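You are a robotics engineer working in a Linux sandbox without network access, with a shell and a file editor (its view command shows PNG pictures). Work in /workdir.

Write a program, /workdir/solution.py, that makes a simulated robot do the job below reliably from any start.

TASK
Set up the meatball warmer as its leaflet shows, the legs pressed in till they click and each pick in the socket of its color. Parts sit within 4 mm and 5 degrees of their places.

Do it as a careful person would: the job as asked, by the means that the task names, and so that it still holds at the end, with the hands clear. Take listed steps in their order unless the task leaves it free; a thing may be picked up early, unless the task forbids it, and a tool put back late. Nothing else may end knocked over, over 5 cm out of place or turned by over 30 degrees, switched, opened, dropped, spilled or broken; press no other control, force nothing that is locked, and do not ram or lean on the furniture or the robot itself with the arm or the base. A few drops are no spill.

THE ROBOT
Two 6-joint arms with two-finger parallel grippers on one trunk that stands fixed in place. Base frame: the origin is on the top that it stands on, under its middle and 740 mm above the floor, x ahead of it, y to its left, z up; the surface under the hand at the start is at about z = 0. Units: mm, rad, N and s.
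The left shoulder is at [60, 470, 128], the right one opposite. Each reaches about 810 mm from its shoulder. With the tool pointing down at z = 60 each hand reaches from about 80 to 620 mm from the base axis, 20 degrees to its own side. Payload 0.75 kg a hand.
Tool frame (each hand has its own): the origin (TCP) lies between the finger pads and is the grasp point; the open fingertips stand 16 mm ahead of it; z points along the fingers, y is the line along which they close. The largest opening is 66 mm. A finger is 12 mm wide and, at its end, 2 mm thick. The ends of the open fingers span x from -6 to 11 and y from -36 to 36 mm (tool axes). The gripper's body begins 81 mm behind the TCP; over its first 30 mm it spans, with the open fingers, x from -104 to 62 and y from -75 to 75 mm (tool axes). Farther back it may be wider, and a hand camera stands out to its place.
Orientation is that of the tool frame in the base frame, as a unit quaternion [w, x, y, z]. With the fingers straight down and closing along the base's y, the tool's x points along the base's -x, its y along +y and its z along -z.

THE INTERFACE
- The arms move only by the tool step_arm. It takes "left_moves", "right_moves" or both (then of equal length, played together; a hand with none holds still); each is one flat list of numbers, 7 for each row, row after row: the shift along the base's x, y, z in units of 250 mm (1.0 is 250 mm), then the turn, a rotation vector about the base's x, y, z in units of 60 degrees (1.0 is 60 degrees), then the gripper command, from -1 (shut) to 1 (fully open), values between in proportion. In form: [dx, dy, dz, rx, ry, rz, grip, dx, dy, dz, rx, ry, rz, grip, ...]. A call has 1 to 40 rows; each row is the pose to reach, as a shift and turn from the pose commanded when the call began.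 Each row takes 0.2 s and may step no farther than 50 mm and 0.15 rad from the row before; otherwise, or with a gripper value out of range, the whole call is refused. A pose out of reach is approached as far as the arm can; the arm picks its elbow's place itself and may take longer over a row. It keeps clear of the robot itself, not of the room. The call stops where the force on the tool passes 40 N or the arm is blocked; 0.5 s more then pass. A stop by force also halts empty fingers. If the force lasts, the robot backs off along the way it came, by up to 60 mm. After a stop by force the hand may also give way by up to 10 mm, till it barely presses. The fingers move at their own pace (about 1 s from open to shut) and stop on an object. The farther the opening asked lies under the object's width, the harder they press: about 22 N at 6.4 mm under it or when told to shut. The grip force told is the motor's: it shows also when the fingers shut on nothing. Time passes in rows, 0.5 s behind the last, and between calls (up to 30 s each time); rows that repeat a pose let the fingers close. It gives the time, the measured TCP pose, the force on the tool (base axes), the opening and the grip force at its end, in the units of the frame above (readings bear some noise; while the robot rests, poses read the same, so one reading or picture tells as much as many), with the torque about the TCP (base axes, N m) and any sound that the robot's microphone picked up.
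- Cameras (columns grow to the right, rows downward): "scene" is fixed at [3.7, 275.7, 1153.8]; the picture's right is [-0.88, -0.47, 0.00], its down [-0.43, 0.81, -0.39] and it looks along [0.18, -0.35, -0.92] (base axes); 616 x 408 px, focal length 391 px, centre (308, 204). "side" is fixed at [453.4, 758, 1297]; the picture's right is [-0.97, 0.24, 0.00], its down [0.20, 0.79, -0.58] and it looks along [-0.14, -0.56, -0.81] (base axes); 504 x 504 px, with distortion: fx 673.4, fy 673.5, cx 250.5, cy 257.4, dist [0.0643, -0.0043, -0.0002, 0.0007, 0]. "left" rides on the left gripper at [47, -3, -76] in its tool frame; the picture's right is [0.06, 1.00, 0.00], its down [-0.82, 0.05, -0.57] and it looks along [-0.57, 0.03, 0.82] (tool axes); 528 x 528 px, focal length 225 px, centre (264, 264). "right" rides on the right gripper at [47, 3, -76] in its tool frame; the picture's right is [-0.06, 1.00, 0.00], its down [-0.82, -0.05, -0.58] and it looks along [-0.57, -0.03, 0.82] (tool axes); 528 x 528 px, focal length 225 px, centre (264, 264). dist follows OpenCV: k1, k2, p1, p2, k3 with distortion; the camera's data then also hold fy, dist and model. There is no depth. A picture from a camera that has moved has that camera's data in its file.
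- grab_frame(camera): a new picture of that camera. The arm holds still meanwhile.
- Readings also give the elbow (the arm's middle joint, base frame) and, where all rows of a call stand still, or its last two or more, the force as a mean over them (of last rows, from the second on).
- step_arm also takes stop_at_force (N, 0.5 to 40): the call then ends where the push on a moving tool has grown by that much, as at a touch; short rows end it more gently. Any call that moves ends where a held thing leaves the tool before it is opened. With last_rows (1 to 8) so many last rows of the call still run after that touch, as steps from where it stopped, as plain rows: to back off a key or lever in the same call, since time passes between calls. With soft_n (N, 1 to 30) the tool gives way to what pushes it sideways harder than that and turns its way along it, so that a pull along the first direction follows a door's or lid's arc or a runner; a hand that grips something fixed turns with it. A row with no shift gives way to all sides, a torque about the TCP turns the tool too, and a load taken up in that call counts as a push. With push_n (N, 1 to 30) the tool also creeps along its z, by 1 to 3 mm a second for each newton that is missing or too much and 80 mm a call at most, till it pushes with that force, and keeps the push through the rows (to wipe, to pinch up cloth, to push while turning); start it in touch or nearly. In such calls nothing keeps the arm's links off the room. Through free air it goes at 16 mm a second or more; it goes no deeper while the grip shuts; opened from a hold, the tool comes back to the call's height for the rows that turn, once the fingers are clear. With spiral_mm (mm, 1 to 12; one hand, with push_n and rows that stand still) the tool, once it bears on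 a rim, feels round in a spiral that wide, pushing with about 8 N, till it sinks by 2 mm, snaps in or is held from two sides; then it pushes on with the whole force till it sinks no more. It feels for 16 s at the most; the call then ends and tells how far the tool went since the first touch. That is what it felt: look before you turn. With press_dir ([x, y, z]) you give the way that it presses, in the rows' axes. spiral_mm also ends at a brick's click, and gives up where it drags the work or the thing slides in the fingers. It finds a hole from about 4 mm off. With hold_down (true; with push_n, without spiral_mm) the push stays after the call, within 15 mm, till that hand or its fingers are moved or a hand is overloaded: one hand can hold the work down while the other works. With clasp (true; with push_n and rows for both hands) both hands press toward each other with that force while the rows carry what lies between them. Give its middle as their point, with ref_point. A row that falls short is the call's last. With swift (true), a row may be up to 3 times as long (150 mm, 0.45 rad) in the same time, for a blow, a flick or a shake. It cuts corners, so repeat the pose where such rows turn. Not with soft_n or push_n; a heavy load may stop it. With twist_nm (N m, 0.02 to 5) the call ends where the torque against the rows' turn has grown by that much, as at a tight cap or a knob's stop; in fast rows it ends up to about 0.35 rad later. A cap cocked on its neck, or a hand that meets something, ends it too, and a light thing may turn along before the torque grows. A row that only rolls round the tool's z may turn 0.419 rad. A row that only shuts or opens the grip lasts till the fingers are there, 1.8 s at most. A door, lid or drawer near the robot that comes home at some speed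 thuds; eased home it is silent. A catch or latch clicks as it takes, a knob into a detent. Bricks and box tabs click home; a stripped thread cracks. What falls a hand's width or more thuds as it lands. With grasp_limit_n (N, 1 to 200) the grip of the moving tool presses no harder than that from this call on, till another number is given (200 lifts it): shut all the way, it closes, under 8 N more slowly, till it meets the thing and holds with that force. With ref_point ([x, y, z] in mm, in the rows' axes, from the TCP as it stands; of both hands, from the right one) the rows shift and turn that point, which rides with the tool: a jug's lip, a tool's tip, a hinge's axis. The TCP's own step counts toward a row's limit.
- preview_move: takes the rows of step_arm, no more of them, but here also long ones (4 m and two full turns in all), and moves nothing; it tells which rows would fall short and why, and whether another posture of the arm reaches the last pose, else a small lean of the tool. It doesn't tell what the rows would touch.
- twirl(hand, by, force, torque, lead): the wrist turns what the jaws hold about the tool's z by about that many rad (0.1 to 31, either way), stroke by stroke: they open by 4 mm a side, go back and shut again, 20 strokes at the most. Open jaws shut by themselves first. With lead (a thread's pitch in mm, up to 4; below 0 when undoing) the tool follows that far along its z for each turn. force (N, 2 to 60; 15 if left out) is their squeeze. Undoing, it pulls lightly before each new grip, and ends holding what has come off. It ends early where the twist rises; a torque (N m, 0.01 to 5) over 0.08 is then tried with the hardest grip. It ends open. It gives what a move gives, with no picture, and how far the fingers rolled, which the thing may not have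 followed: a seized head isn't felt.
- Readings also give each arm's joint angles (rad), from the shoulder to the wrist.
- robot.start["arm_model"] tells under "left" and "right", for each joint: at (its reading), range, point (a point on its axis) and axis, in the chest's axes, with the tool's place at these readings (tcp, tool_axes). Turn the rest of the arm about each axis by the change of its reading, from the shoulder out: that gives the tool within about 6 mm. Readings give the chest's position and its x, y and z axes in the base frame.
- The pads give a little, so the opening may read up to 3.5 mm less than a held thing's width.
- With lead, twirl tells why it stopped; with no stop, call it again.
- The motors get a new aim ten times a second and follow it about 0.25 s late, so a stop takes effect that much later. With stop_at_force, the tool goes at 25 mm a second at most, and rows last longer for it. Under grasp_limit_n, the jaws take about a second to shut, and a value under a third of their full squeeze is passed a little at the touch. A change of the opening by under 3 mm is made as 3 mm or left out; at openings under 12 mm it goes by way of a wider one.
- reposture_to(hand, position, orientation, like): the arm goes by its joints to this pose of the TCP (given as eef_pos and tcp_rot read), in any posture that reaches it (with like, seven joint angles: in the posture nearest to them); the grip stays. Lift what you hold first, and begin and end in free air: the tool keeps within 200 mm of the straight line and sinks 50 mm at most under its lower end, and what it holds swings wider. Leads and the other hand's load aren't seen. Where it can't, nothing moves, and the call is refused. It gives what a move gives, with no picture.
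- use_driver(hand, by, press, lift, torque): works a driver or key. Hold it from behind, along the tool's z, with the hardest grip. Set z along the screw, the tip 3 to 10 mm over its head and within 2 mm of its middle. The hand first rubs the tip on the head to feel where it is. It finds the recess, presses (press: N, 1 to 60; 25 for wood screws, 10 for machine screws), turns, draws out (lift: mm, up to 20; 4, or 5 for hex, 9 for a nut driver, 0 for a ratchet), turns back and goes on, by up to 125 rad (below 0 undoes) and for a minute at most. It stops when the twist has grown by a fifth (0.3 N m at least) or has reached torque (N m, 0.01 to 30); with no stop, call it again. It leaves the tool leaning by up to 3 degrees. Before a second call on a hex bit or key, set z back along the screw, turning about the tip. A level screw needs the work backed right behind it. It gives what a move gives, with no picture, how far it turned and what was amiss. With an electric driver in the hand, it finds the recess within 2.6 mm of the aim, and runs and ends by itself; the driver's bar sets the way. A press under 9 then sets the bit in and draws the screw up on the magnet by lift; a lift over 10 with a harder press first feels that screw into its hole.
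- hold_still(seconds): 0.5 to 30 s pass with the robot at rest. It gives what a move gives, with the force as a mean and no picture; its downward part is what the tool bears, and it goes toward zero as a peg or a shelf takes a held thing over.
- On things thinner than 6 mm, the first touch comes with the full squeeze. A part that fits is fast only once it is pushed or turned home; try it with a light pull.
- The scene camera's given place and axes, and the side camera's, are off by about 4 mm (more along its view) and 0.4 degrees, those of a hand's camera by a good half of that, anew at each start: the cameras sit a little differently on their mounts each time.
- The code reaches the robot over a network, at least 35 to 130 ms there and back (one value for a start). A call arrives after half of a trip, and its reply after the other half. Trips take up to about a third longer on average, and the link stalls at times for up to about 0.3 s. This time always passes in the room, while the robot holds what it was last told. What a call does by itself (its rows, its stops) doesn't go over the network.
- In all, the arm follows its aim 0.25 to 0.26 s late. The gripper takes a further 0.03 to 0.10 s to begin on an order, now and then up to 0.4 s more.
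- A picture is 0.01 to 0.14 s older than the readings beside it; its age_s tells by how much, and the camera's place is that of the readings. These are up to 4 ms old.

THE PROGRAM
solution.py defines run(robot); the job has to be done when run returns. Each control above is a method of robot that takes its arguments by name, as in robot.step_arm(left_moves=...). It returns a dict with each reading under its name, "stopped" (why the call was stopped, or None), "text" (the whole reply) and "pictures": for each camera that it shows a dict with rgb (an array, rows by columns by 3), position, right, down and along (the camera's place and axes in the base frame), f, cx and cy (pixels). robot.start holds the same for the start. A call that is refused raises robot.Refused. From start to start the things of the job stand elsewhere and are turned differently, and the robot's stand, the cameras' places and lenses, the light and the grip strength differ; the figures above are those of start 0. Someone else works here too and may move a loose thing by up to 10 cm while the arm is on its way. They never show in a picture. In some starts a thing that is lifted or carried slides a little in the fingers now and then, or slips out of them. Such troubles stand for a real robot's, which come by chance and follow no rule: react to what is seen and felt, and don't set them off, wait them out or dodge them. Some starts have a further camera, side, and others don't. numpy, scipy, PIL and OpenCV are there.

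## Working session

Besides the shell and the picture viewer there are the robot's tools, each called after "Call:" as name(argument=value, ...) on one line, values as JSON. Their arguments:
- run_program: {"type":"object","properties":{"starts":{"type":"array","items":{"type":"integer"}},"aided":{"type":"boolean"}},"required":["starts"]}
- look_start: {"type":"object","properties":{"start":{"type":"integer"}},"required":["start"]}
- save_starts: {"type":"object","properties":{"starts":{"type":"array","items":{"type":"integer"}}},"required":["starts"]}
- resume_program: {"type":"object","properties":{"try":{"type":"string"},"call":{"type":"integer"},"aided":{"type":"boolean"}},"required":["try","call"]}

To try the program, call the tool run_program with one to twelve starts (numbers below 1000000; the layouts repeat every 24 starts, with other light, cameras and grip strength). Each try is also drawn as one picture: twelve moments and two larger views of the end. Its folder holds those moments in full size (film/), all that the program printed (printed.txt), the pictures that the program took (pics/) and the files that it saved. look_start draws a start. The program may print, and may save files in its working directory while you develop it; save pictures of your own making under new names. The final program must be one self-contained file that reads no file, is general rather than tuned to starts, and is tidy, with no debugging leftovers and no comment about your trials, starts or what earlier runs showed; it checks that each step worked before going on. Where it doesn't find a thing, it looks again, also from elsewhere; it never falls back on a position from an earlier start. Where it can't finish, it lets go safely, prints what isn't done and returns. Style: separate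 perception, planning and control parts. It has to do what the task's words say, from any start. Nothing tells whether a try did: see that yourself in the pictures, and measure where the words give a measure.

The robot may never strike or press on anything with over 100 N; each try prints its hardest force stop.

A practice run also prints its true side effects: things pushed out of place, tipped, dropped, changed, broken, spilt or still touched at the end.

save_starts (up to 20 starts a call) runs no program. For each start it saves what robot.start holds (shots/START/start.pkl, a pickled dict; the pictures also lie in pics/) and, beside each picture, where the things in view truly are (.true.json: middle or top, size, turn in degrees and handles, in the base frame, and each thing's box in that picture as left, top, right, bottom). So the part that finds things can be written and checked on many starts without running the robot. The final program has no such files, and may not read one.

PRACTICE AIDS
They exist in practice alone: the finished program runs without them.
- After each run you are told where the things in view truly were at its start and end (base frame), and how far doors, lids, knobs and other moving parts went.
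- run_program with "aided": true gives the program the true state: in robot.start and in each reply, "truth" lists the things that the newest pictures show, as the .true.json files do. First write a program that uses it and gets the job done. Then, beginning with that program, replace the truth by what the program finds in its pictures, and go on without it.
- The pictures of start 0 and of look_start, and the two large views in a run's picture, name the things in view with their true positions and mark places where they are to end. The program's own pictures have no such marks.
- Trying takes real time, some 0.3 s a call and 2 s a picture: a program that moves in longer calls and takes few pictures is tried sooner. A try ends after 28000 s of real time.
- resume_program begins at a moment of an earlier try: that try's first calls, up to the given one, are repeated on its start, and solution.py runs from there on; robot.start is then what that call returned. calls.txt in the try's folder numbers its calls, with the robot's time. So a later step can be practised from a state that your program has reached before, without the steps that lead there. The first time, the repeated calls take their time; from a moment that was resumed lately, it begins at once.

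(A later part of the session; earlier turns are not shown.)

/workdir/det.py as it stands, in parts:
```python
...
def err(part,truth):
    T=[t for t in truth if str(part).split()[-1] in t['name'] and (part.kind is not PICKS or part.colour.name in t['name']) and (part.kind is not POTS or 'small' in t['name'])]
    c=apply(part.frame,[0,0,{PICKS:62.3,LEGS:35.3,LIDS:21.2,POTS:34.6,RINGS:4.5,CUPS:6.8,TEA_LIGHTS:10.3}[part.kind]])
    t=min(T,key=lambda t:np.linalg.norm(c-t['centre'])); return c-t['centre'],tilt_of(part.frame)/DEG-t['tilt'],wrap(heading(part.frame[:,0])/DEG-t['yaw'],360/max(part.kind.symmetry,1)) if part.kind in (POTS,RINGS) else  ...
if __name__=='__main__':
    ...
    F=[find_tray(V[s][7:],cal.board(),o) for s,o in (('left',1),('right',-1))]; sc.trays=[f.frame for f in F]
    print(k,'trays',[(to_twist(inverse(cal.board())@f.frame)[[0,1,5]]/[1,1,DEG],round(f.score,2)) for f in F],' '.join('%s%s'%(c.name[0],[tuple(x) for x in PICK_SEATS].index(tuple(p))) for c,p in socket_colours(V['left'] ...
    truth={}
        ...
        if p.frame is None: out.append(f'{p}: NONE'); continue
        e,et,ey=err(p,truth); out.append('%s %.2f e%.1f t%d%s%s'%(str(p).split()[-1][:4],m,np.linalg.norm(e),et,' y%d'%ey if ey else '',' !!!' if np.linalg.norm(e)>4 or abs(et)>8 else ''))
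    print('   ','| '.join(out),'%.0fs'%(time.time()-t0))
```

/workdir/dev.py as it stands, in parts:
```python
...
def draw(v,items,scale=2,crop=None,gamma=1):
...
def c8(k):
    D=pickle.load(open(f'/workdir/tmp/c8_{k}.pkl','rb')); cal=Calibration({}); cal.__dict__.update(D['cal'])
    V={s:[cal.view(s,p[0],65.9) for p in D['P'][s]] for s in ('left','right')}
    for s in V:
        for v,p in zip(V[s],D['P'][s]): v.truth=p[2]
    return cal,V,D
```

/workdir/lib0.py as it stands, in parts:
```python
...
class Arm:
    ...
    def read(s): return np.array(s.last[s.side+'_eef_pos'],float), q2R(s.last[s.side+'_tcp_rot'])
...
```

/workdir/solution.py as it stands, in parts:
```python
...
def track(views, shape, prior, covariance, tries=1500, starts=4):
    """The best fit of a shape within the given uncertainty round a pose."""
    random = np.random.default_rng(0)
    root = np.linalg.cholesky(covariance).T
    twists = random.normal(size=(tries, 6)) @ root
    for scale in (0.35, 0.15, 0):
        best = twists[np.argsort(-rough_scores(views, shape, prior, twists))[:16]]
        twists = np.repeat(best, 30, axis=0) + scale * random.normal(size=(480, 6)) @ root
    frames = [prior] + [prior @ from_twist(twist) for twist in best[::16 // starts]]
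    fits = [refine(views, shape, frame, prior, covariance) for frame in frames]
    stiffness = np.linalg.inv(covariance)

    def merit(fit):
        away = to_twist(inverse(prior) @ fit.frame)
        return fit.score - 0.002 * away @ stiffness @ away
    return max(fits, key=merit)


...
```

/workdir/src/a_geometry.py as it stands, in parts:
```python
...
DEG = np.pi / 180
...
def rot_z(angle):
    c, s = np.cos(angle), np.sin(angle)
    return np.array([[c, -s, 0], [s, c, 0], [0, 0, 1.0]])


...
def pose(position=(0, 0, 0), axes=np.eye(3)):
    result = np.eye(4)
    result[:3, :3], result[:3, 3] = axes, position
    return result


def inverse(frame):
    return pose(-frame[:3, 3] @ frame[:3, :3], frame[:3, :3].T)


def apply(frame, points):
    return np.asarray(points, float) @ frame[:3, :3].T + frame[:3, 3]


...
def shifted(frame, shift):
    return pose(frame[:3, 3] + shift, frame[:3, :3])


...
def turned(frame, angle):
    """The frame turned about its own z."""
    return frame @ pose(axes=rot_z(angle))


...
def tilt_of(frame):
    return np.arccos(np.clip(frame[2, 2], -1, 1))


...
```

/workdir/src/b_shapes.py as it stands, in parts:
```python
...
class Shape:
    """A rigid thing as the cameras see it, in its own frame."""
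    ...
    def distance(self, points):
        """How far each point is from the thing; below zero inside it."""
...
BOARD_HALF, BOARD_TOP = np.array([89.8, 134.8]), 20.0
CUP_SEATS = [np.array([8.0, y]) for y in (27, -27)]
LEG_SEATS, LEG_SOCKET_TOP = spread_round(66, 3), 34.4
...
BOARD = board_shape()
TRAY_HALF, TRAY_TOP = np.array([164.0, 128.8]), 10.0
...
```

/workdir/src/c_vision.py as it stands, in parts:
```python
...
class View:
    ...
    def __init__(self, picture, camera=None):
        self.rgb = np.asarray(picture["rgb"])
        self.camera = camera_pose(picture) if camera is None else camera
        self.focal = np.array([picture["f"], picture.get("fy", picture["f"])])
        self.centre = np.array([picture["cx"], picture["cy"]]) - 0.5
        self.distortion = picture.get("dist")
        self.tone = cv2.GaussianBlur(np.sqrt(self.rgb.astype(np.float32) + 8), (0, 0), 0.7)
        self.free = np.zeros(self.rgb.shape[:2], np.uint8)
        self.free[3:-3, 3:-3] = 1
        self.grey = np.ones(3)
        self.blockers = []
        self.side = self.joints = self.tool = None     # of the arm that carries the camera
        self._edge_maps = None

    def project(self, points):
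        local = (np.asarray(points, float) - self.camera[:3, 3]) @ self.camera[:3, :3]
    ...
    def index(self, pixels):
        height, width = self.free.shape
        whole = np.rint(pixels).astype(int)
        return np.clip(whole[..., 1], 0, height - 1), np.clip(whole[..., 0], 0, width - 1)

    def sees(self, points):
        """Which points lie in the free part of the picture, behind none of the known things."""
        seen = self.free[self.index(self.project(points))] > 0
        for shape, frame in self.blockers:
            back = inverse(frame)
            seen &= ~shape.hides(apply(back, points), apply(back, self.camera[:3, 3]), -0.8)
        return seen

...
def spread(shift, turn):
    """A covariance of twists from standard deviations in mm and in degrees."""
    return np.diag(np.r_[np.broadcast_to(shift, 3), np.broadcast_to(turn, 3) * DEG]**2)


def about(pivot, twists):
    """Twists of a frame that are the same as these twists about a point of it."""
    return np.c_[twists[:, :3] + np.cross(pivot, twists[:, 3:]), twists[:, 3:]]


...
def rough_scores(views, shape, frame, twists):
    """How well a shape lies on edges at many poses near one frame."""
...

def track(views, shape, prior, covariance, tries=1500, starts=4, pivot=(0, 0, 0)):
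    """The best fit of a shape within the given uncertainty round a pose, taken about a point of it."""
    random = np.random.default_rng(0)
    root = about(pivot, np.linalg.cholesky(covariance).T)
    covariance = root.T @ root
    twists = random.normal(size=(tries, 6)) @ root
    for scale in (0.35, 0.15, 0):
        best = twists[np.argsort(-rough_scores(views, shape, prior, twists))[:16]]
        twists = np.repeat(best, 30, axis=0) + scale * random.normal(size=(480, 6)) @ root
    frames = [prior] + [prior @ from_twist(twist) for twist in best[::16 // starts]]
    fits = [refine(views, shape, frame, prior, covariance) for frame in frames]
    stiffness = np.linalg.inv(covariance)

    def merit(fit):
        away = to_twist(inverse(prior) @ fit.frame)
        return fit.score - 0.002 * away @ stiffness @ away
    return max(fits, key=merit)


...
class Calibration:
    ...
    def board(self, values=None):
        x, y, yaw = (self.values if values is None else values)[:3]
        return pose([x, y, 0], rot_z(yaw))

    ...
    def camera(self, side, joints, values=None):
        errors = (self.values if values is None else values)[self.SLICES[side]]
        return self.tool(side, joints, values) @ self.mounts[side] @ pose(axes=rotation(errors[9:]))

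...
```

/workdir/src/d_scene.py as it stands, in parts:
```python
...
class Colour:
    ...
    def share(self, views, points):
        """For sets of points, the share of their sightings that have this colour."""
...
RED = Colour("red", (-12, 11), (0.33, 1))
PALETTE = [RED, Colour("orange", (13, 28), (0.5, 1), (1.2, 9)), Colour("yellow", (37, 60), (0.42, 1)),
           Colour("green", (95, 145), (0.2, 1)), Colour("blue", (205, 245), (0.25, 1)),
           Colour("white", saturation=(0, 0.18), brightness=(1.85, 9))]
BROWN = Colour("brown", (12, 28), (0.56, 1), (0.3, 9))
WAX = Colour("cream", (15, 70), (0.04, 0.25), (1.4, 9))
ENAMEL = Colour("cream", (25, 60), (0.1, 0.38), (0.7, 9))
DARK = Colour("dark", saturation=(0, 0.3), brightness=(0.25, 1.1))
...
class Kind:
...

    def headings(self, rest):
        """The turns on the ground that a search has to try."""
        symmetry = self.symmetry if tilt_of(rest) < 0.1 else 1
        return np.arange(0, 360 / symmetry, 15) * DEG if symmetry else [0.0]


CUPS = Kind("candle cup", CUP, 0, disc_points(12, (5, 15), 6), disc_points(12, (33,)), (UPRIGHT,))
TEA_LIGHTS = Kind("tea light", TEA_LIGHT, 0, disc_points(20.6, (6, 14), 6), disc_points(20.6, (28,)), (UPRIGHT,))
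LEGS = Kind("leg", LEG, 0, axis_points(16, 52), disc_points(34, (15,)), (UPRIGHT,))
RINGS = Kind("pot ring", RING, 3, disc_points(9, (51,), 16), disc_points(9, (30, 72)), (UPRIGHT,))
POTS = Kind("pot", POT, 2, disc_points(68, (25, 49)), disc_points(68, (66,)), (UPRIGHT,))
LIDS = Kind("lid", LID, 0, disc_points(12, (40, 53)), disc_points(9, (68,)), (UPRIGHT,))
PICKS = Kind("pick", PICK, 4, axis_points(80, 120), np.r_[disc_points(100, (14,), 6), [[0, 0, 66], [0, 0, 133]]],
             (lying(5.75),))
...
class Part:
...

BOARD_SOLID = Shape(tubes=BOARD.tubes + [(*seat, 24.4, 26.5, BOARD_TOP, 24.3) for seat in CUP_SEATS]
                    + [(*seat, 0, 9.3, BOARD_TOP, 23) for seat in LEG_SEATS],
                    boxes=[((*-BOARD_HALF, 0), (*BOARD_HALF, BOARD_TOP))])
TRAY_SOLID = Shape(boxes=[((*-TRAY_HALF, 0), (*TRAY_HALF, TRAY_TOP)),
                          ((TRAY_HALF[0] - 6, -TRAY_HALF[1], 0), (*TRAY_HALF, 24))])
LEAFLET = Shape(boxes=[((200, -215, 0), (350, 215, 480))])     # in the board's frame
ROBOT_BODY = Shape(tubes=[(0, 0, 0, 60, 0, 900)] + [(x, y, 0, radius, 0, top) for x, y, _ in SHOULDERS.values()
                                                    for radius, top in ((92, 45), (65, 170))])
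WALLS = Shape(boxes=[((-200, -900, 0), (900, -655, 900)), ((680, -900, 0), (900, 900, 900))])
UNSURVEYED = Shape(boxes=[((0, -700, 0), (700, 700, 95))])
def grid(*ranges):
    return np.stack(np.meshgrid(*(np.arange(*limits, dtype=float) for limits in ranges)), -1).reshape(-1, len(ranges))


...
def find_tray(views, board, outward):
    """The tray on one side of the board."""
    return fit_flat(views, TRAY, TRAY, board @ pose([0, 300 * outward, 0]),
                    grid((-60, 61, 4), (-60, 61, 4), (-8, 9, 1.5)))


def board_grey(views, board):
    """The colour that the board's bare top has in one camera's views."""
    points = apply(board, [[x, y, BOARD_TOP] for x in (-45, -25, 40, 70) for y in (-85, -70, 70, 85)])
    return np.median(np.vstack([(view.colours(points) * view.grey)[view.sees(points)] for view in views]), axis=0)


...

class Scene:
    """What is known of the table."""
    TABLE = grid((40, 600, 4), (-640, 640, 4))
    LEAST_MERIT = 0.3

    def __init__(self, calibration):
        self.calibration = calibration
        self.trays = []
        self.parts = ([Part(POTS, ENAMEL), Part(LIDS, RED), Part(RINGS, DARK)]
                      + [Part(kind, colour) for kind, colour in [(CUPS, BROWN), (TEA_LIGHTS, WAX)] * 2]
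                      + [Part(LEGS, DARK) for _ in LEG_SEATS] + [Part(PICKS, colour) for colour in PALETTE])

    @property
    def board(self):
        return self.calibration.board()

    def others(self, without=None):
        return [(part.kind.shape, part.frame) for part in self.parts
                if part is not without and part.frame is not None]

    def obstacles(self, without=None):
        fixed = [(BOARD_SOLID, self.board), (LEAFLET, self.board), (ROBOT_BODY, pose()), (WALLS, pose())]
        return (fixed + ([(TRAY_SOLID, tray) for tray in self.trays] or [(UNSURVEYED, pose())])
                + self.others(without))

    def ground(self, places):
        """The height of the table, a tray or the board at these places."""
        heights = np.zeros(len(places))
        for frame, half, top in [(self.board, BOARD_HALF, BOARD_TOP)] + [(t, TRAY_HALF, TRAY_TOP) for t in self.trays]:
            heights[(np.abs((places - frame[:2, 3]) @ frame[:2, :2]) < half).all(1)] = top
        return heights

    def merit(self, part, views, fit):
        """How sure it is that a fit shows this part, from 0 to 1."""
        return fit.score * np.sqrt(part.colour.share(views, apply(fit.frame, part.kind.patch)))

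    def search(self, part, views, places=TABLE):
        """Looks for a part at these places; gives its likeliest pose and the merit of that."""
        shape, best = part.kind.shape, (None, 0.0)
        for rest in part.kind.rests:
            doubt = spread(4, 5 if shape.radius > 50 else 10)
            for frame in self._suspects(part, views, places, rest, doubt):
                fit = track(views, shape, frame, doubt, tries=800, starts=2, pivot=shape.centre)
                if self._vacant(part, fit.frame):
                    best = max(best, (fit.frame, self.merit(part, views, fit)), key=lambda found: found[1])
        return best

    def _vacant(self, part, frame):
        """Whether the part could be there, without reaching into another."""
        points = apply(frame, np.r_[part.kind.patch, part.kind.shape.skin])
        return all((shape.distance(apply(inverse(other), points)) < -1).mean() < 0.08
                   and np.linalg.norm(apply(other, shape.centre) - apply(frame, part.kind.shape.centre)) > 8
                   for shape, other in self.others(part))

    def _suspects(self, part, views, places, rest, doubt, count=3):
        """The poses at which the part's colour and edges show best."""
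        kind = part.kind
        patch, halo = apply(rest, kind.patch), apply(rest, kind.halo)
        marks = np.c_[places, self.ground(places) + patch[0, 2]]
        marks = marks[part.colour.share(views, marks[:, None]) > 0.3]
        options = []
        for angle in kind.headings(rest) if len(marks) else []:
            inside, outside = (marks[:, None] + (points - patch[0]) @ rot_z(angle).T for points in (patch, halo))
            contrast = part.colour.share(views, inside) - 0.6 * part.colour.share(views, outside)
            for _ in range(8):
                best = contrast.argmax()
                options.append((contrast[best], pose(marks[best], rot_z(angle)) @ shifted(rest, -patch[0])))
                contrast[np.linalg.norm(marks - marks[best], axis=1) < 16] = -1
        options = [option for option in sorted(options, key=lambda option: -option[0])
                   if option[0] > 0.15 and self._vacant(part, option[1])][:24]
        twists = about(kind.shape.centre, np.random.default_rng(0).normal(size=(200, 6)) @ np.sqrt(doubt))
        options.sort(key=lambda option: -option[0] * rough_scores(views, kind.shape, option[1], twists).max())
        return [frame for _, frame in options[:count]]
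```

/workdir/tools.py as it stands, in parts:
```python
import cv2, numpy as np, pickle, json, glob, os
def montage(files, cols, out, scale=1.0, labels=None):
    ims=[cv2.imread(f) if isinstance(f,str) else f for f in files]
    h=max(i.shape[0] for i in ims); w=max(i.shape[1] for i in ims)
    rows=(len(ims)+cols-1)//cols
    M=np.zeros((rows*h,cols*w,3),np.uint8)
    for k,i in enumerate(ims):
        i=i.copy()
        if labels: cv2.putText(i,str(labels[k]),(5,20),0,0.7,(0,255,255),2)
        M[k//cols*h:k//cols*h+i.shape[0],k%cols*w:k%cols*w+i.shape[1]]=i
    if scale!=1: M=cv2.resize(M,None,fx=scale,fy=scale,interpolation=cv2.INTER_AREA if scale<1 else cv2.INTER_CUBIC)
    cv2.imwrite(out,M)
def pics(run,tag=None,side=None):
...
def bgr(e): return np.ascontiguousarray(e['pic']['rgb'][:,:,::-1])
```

```bash
cd /workdir; python3 - <<'E'
s=open('src/d_scene.py').read()
s=s.replace('''        marks = marks[part.colour.share(views, marks[:, None]) > 0.3]
        options = []
        for angle in kind.headings(rest) if len(marks) else []:''','''        marks = marks[part.colour.share(views, marks[:, None]) > 0.3]
        for shape, frame in self.obstacles(part):
            marks = marks[shape.distance(apply(inverse(frame), marks)) > 0]
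        options, headings = [], kind.headings(rest)
        for angle in headings if len(marks) else []:''').replace("for _ in range(8):","for _ in range(4 + 36 // len(headings)):").replace("[:24]","[:36]")
open('src/d_scene.py','w').write(s)
s=open('det.py').read()
s=s.replace("return c-t['centre'],","return (c,np.array(t['centre'])),")
s=s.replace("""        e,et,ey=err(p,truth); out.append(""","""        res.append((p,m,*err(p,truth)))
    A=np.array([r[2][0] for r in res]); B=np.array([r[2][1] for r in res]); left=A[:,1]>0; E=np.zeros(A.shape)
    for sel in (left,~left):
        f=lambda x:(apply(pose(x[:3],rot_z(x[3]/300)),A[sel])-B[sel]); x=least_squares(lambda x:f(x).ravel(),np.zeros(4),loss='cauchy').x; E[sel]=f(x)
    for (p,m,_,et,ey),e in zip(res,E):
        ey=ey+30*(p.kind is RINGS); out.append(""").replace("out=[]","out=[]; res=[]").replace("    print(k,'trays'","    if 0: print(k,'trays'").replace("print('   ',","print(k,")
open('det.py','w').write(s)
E
export OMP_NUM_THREADS=1 OPENBLAS_NUM_THREADS=1; (python3 det.py 0 2 3 4 > tmp/a.txt 2>&1 & python3 det.py 6 7 8 11 > tmp/b.txt 2>&1; wait); cat tmp/a.txt tmp/b.txt
```

```text
0 pot 0.75 e0.8 t0 y0| lid 0.81 e2.2 t0| ring 0.79 e5.1 t0 y0 !!!| cup 0.72 e0.8 t1| ligh 0.75 e1.0 t0| cup 0.64 e1.4 t0| ligh 0.75 e0.7 t0| leg 0.62 e0.4 t0| leg 0.61 e0.4 t0| leg 0.59 e0.5 t0| pick 0.71 e0.5 t0| pick 0.73 e1.5 t2| pick 0.81 e1.2 t0| pick 0.68 e0.6 t1| pick 0.73 e0.3 t0| pick 0.70 e0.6 t1 50s
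2 pot 0.51 e1.5 t0 y0| lid 0.55 e1.0 t0| ring 0.51 e7.8 t0 y0 !!!| cup 0.54 e0.5 t2| ligh 0.71 e0.5 t1| cup 0.52 e1.1 t3| ligh 0.69 e0.3 t2| leg 0.50 e0.8 t1| leg 0.48 e0.8 t0| leg 0.45 e1.4 t0| pick 0.62 e1.5 t-1| pick 0.66 e0.7 t0| pick 0.78 e0.8 t0| pick 0.57 e0.5 t0| pick 0.71 e0.6 t1| pick 0.55 e3.3 t0 52s
3 pot 0.65 e1.0 t1 y0| lid 0.71 e0.7 t0| ring 0.65 e6.1 t0 y-1 !!!| cup 0.74 e0.6 t1| ligh 0.75 e0.5 t0| cup 0.63 e1.1 t0| ligh 0.71 e0.3 t1| leg 0.65 e0.4 t0| leg 0.65 e0.5 t0| leg 0.63 e0.4 t0| pick 0.66 e1.0 t0| pick 0.63 e0.6 t0| pick 0.77 e1.5 t0| pick 0.60 e3.0 t4| pick 0.75 e0.9 t0| pick 0.70 e1.6 t0 47s
4 pot 0.65 e0.3 t0 y0| lid 0.77 e0.1 t0| ring 0.69 e8.2 t0 y0 !!!| cup 0.48 e0.6 t4| ligh 0.58 e1.0 t1| cup 0.48 e1.3 t1| ligh 0.56 e890.0 t17 !!!| leg 0.56 e0.9 t1| leg 0.49 e0.2 t0| leg 0.43 e0.4 t0| pick 0.65 e1.5 t-1| pick 0.64 e1.9 t-3| pick 0.69 e1.5 t-2| pick 0.57 e2.3 t-1| pick 0.68 e2.9 t0| pick 0.53 e1.2 t-4 47s
6 pot 0.52 e1.0 t0 y0| lid 0.64 e1.1 t0| ring 0.60 e6.4 t1 y-1 !!!| cup 0.70 e0.5 t1| ligh 0.69 e0.4 t0| cup 0.56 e3.0 t8 !!!| ligh 0.68 e0.3 t1| leg 0.56 e0.4 t0| leg 0.55 e0.7 t0| leg 0.55 e0.7 t0| pick 0.69 e0.5 t0| pick 0.66 e1.1 t0| pick 0.76 e0.2 t0| pick 0.62 e1.5 t1| pick 0.73 e0.5 t0| pick 0.61 e1.1 t1 54s
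7 pot 0.66 e0.3 t0 y0| lid 0.70 e0.4 t0| ring 0.66 e8.5 t0 y0 !!!| cup 0.67 e1.3 t1| ligh 0.72 e0.9 t0| cup 0.58 e0.3 t1| ligh 0.55 e0.2 t0| leg 0.59 e0.6 t0| leg 0.57 e0.4 t0| leg 0.55 e0.8 t0| pick 0.75 e1.5 t2| pick 0.72 e0.5 t1| pick 0.82 e1.1 t0| pick 0.70 e0.6 t1| pick 0.78 e0.8 t0| pick 0.63 e0.7 t0 53s
8 pot 0.62 e0.7 t0 y-1| lid 0.74 e0.3 t0| ring 0.71 e8.7 t0 y0 !!!| cup 0.61 e0.4 t0| ligh 0.51 e3.5 t7| cup 0.52 e2.1 t2| ligh 0.50 e3.3 t1| leg 0.50 e2.0 t0| leg 0.47 e0.7 t0| leg 0.41 e342.5 t15 !!!| pick 0.57 e0.4 t0| pick 0.54 e1.5 t1| pick 0.57 e0.7 t-2| pick 0.55 e0.6 t1| pick 0.55 e0.4 t-1| pick 0.55 e3.3 t-1 44s
11 pot 0.55 e6.9 t0 y-12 !!!| lid 0.65 e9.3 t1 !!!| ring 0.65 e1.0 t0 y0| cup 0.73 e2.4 t0| ligh 0.75 e0.7 t0| cup 0.72 e0.9 t1| ligh 0.70 e0.2 t0| leg 0.62 e0.5 t0| leg 0.62 e0.3 t0| leg 0.60 e0.8 t1| pick 0.70 e0.7 t0| pick 0.62 e0.6 t0| pick 0.66 e1.2 t0| pick 0.55 e1.1 t0| pick 0.68 e1.1 t0| pick 0.67 e1.6 t0 44s
```

```bash
cd /workdir; cat > det2.py <<'E'
from dev import *
ims=[]
for k,kinds,side in ((4,(TEA_LIGHTS,),'right'),(8,(LEGS,),'right'),(11,(POTS,),'left')):
    cal,V,D=c8(k); sc=Scene(cal)
    for s in V:
        g=board_grey(V[s][:7],cal.board())
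        for v in V[s]: v.grey=g
    sc.trays=[find_tray(V[s][7:],cal.board(),o).frame for s,o in (('left',1),('right',-1))]
    P=[p for p in sc.parts if p.kind in kinds]
    for p in P:
        p.frame,m=sc.search(p,V[side][7:]); print(k,p,p.centre,m)
    ims+=[draw(v,[(p.kind.shape,p.frame) for p in P],1)[:300] for v in V[side][7:]]
montage(ims,3,'tmp/m.png')
E
python3 det2.py
```

```text
4 tea light [ 457.53 -389.16   20.41] 0.5777060930441478
4 tea light [ 373.56 -386.51   20.71] 0.4622396403279295
8 leg [ 212.14 -229.11   46.68] 0.4954800685446408
8 leg [ 212.67 -282.27   45.  ] 0.47374620147100693
8 leg [ 546.62 -153.58   32.83] 0.4071339710387272
11 pot [458.28 356.25  46.97] 0.5529729958026061
```

View /workdir/tmp/m.png

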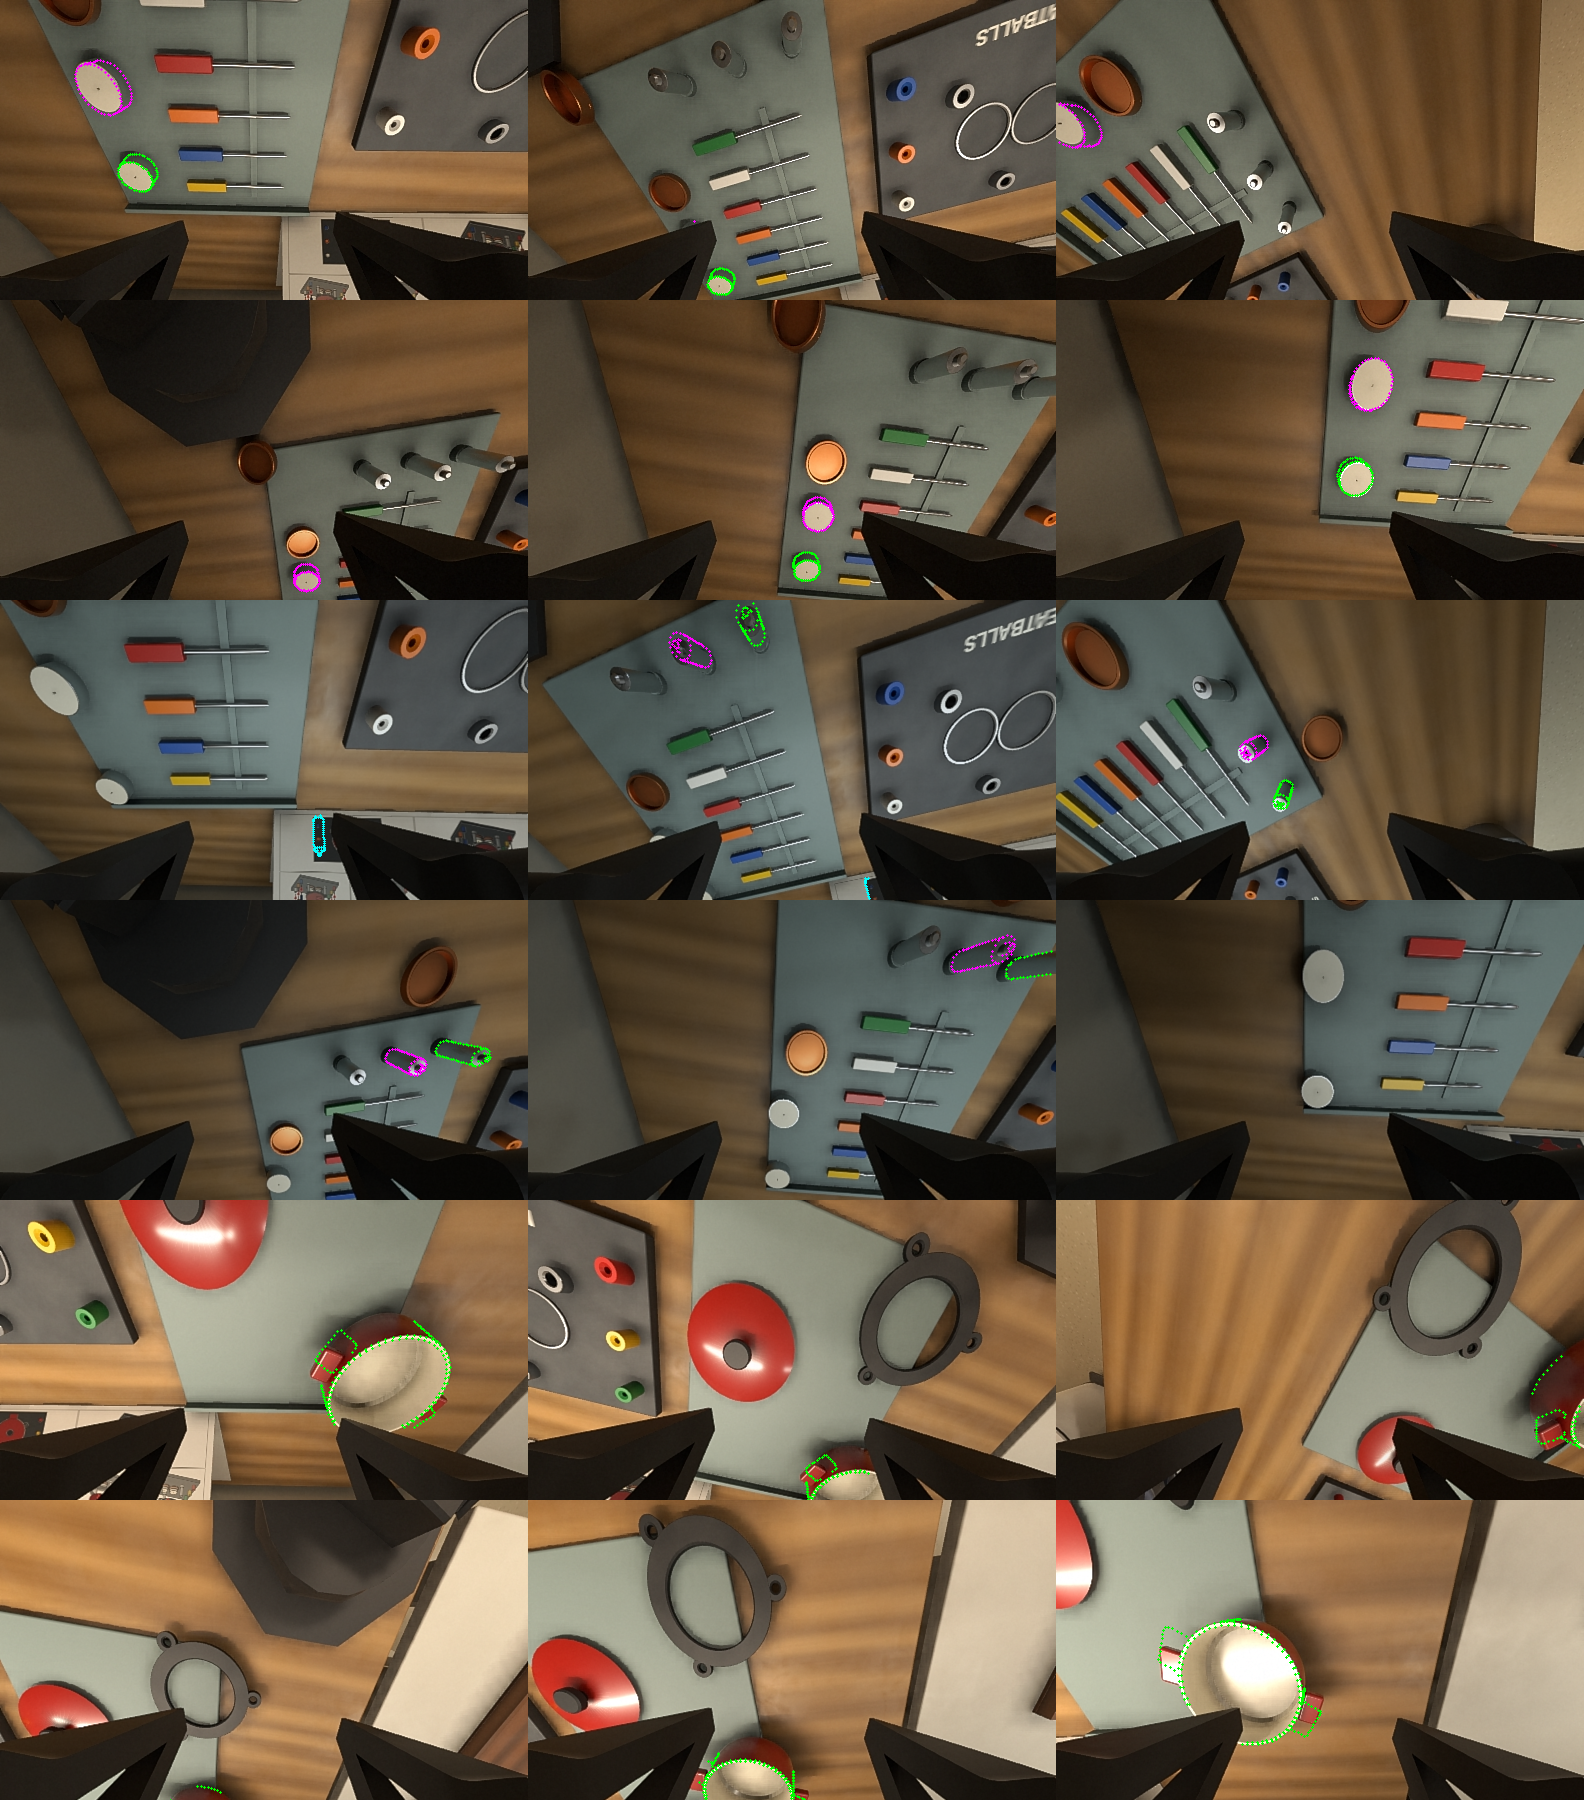

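```bash
cd /workdir; python3 - <<'E'
s=open('src/c_vision.py').read()
s=s.replace('''    """Twists of a frame that are the same as these twists about a point of it."""
    return np.c_[twists[:, :3] + np.cross(pivot, twists[:, 3:]), twists[:, 3:]]''','''    """Twists of a frame, from twists given in a pivot frame that rides on it."""
    shifts, turns = twists[:, :3] @ pivot[:3, :3].T, twists[:, 3:] @ pivot[:3, :3].T
    return np.c_[shifts + np.cross(pivot[:3, 3], turns), turns]''')
s=s.replace("starts=4, pivot=(0, 0, 0)):","starts=4, pivot=pose()):").replace("round a pose, taken about a point of it.","round a pose.")
s=s.replace('''        self._edge_maps = None

    def project''','''        self.correction = pose()                       # from where the arm was thought to be
        self._edge_maps = None

    def correct(self, correction):
        self.camera, self.tool, self.correction = (correction @ frame for frame in
                                                   (self.camera, self.tool, self.correction))

    def project''')
open('src/c_vision.py','w').write(s)

s=open('src/d_scene.py').read()
s=s.replace('''
    def headings(self, rest):
        """The turns on the ground that a search has to try."""
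        symmetry = self.symmetry if tilt_of(rest) < 0.1 else 1
        return np.arange(0, 360 / symmetry, 15) * DEG if symmetry else [0.0]
''','''
    def alike(self, frame):
        """The poses that can't be told from this one."""
        return [turned(frame, angle) for angle in np.arange(0, 360, 360 / (self.symmetry or 24)) * DEG]
''')
s=s.replace('''BOARD_SOLID = Shape(tubes=BOARD.tubes + [(*seat, 24.4, 26.5, BOARD_TOP, 24.3) for seat in CUP_SEATS]
                    + [(*seat, 0, 9.3, BOARD_TOP, 23) for seat in LEG_SEATS],
                    boxes=[((*-BOARD_HALF, 0), (*BOARD_HALF, BOARD_TOP))])''','''TABLE = Shape(boxes=[((-300, -900, -50), (900, 900, 0))])
BOARD_SOLID = Shape(tubes=[(*seat, 24.4, 26.5, BOARD_TOP, 24.3) for seat in CUP_SEATS],
                    boxes=[((*-BOARD_HALF, 0), (*BOARD_HALF, BOARD_TOP))])
SOCKETS = Shape(tubes=BOARD.tubes)''')
s=s[:s.index('class Scene:')]+'''class Scene:
    """What is known of the table."""
    PLACES = grid((40, 600, 4), (-640, 640, 4))
    LEAST_MERIT = 0.3

    def __init__(self, calibration):
        self.calibration = calibration
        self.trays = []
        self.parts = ([Part(POTS, ENAMEL), Part(LIDS, RED), Part(RINGS, DARK)]
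                      + [Part(kind, colour) for kind, colour in [(CUPS, BROWN), (TEA_LIGHTS, WAX)] * 2]
                      + [Part(LEGS, DARK) for _ in LEG_SEATS] + [Part(PICKS, colour) for colour in PALETTE])

    @property
    def board(self):
        return self.calibration.board()

    def others(self, without=None):
        return [(part.kind.shape, part.frame) for part in self.parts
                if part is not without and part.frame is not None]

    def obstacles(self, without=None):
        return ([(shape, self.board) for shape in (BOARD_SOLID, SOCKETS, LEAFLET)]
                + [(shape, pose()) for shape in (TABLE, ROBOT_BODY, WALLS)]
                + ([(TRAY_SOLID, tray) for tray in self.trays] or [(UNSURVEYED, pose())]) + self.others(without))

    def ground(self, places):
        """The height of the table, a tray or the board at these places."""
        heights = np.zeros(len(places))
        for frame, half, top in [(self.board, BOARD_HALF, BOARD_TOP)] + [(t, TRAY_HALF, TRAY_TOP) for t in self.trays]:
            heights[(np.abs((places - frame[:2, 3]) @ frame[:2, :2]) < half).all(1)] = top
        return heights

    def register(self, view, held=()):
        """Corrects the pose of a view from over the board by what it shows of the board."""
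        view.blockers = self.others() + list(held)
        fit = track([view], BOARD, self.board, spread(0.7, 0.2), tries=400, starts=2,
                    pivot=inverse(self.board) @ view.tool)
        if fit.score > 0.4:
            view.correct(self.board @ inverse(fit.frame))

    def measure(self, part, views, frame, doubt, pivot=None):
        """Fits a part near a pose; gives the fitted pose and how sure it is, from 0 to 1."""
        self._block(views, part)
        shape = part.kind.shape
        fit = track(views, shape, frame, doubt, tries=800, starts=2,
                    pivot=pose(shape.centre) if pivot is None else pivot)
        return fit.frame, fit.score * np.sqrt(part.colour.share(views, apply(fit.frame, part.kind.patch)))

    def identify(self, part, views, frame):
        """Like measure, for a part whose pose is known only roughly."""
        shape = part.kind.shape
        frame, merit = self.measure(part, views, frame, spread(4, 5 if shape.radius > 50 else 10))
        if part.kind.symmetry and tilt_of(frame) < 1:
            half = np.pi / part.kind.symmetry
            frame = max((turned(frame, angle) for angle in np.arange(-half, half, 3 * DEG)),
                        key=lambda option: rough_scores(views, shape, option, np.zeros((1, 6)))[0])
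            frame, merit = self.measure(part, views, frame, spread(2, 2))
        return frame, merit

    def search(self, part, views, places=PLACES):
        """Looks for a part at these places; gives its likeliest pose and the merit of that."""
        self._block(views, part)
        found = [(None, 0.0)]
        for rest in part.kind.rests:
            for frame in self._suspects(part, views, places, rest):
                frame, merit = self.identify(part, views, frame)
                if self._vacant(part, frame):
                    found.append((frame, merit * min(1, len(self.showing(part, views, frame)) / 2)))
        return max(found, key=lambda option: option[1])

    def showing(self, part, views, frame):
        """The views that have a good part of it in sight, from nearby."""
        self._block(views, part)
        points = apply(frame, part.kind.patch)
        return [view for view in views if view.sees(points).mean() > 0.5
                and np.linalg.norm(points[0] - view.camera[:3, 3]) < 480]

    def _block(self, views, part):
        for view in views:
            view.blockers = self.others(part) + [(SOCKETS, self.board)]

    def _vacant(self, part, frame):
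        """Whether the part could be there, without reaching into anything."""
        points = apply(frame, np.r_[part.kind.patch, part.kind.shape.skin])
        centre = apply(frame, part.kind.shape.centre)
        return all((shape.distance(apply(inverse(other), points)) < -depth).mean() < 0.08
                   and np.linalg.norm(apply(other, shape.centre) - centre) > 5
                   for things, depth in ((self.others(part), 1.5), (self.obstacles(part), 6))
                   for shape, other in things)

    def _suspects(self, part, views, places, rest, count=3):
        """The poses at which the part's colour and edges show best."""
        kind = part.kind
        patch, halo = apply(rest, kind.patch), apply(rest, kind.halo)
        marks = np.c_[places, self.ground(places) + patch[0, 2]]
        marks = marks[part.colour.share(views, marks[:, None]) > 0.3]
        for shape, frame in self.obstacles(part):
            marks = marks[shape.distance(apply(inverse(frame), marks)) > 0]
        options, headings = [], np.arange(0, 360, 360 if abs(rest[2, 2]) > 0.9 else 15) * DEG
        for angle in headings if len(marks) else []:
            inside, outside = (marks[:, None] + (points - patch[0]) @ rot_z(angle).T for points in (patch, halo))
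            contrast = part.colour.share(views, inside) - 0.6 * part.colour.share(views, outside)
            for _ in range(4 + 36 // len(headings)):
                best = contrast.argmax()
                options.append((contrast[best], pose(marks[best], rot_z(angle)) @ shifted(rest, -patch[0])))
                contrast[np.linalg.norm(marks - marks[best], axis=1) < 16] = -1
        options.sort(key=lambda option: -option[0])
        options = list(islice((option for option in options if option[0] > 0.15 and self._vacant(part, option[1])
                               and self.showing(part, views, option[1])), 30))
        twists = about(pose(kind.shape.centre), np.random.default_rng(0).normal(size=(200, 6)) @ spread(3, 6)**0.5)
        options.sort(key=lambda option: -option[0] * rough_scores(views, kind.shape, option[1], twists).max())
        return [frame for _, frame in options[:count]]
'''
open('src/d_scene.py','w').write(s)
s=open('det.py').read()
s=s.replace("        ey=ey+30*(p.kind is RINGS); out.append(","        ey=ey+30*(p.kind is RINGS); e=e*(p.kind is not RINGS); out.append(")
s=s.replace("print(k,'| '.join(out),","print(k,'min merit %.2f'%min(r[1] for r in res),'| '.join(o for o in out if '!' in o or 'NONE' in o or ' y' in o),")
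open('det.py','w').write(s)
E
export OMP_NUM_THREADS=1 OPENBLAS_NUM_THREADS=1; (python3 det.py 0 1 2 3 4 5 > tmp/a.txt 2>&1 & python3 det.py 6 7 8 9 10 11 > tmp/b.txt 2>&1; wait); cat tmp/a.txt tmp/b.txt
```

```text
0 min merit 0.59 pot 0.75 e0.8 t0 y0| ring 0.79 e0.0 t0 y0 55s
1 min merit 0.39 pot 0.73 e0.7 t0 y0| ring 0.74 e0.0 t0 y0 47s
2 min merit 0.45 pot 0.51 e1.8 t0 y0| ring 0.51 e0.0 t0 y0 46s
3 min merit 0.60 pot 0.65 e0.9 t1 y0| ring 0.65 e0.0 t0 y-1 48s
4 min merit 0.41 pot 0.65 e0.4 t0 y0| ring 0.69 e0.0 t0 y0| cup 0.41 e6.2 t-16 !!!| pick 0.62 e4.7 t3 !!! 57s
5 min merit 0.54 pot 0.56 e0.7 t0 y-1| ring 0.59 e0.0 t0 y0 55s
6 min merit 0.28 pot 0.52 e1.0 t0 y0| ring 0.60 e0.0 t1 y-1| cup 0.28 e3.0 t8 !!! 49s
7 min merit 0.55 pot 0.66 e0.3 t0 y0| ring 0.66 e0.0 t0 y0 56s
8 min merit 0.36 pot 0.62 e0.7 t0 y-1| ring 0.71 e0.0 t0 y0 45s
9 min merit 0.40 pot 0.63 e0.4 t0 y0| ring 0.66 e0.0 t0 y0 51s
10 min merit 0.45 pot 0.76 e1.0 t0 y0| ring 0.74 e0.0 t0 y0 54s
11 min merit 0.55 pot 0.62 e6.9 t0 y0 !!!| lid 0.65 e9.3 t1 !!!| ring 0.65 e0.0 t0 y0 55s
```

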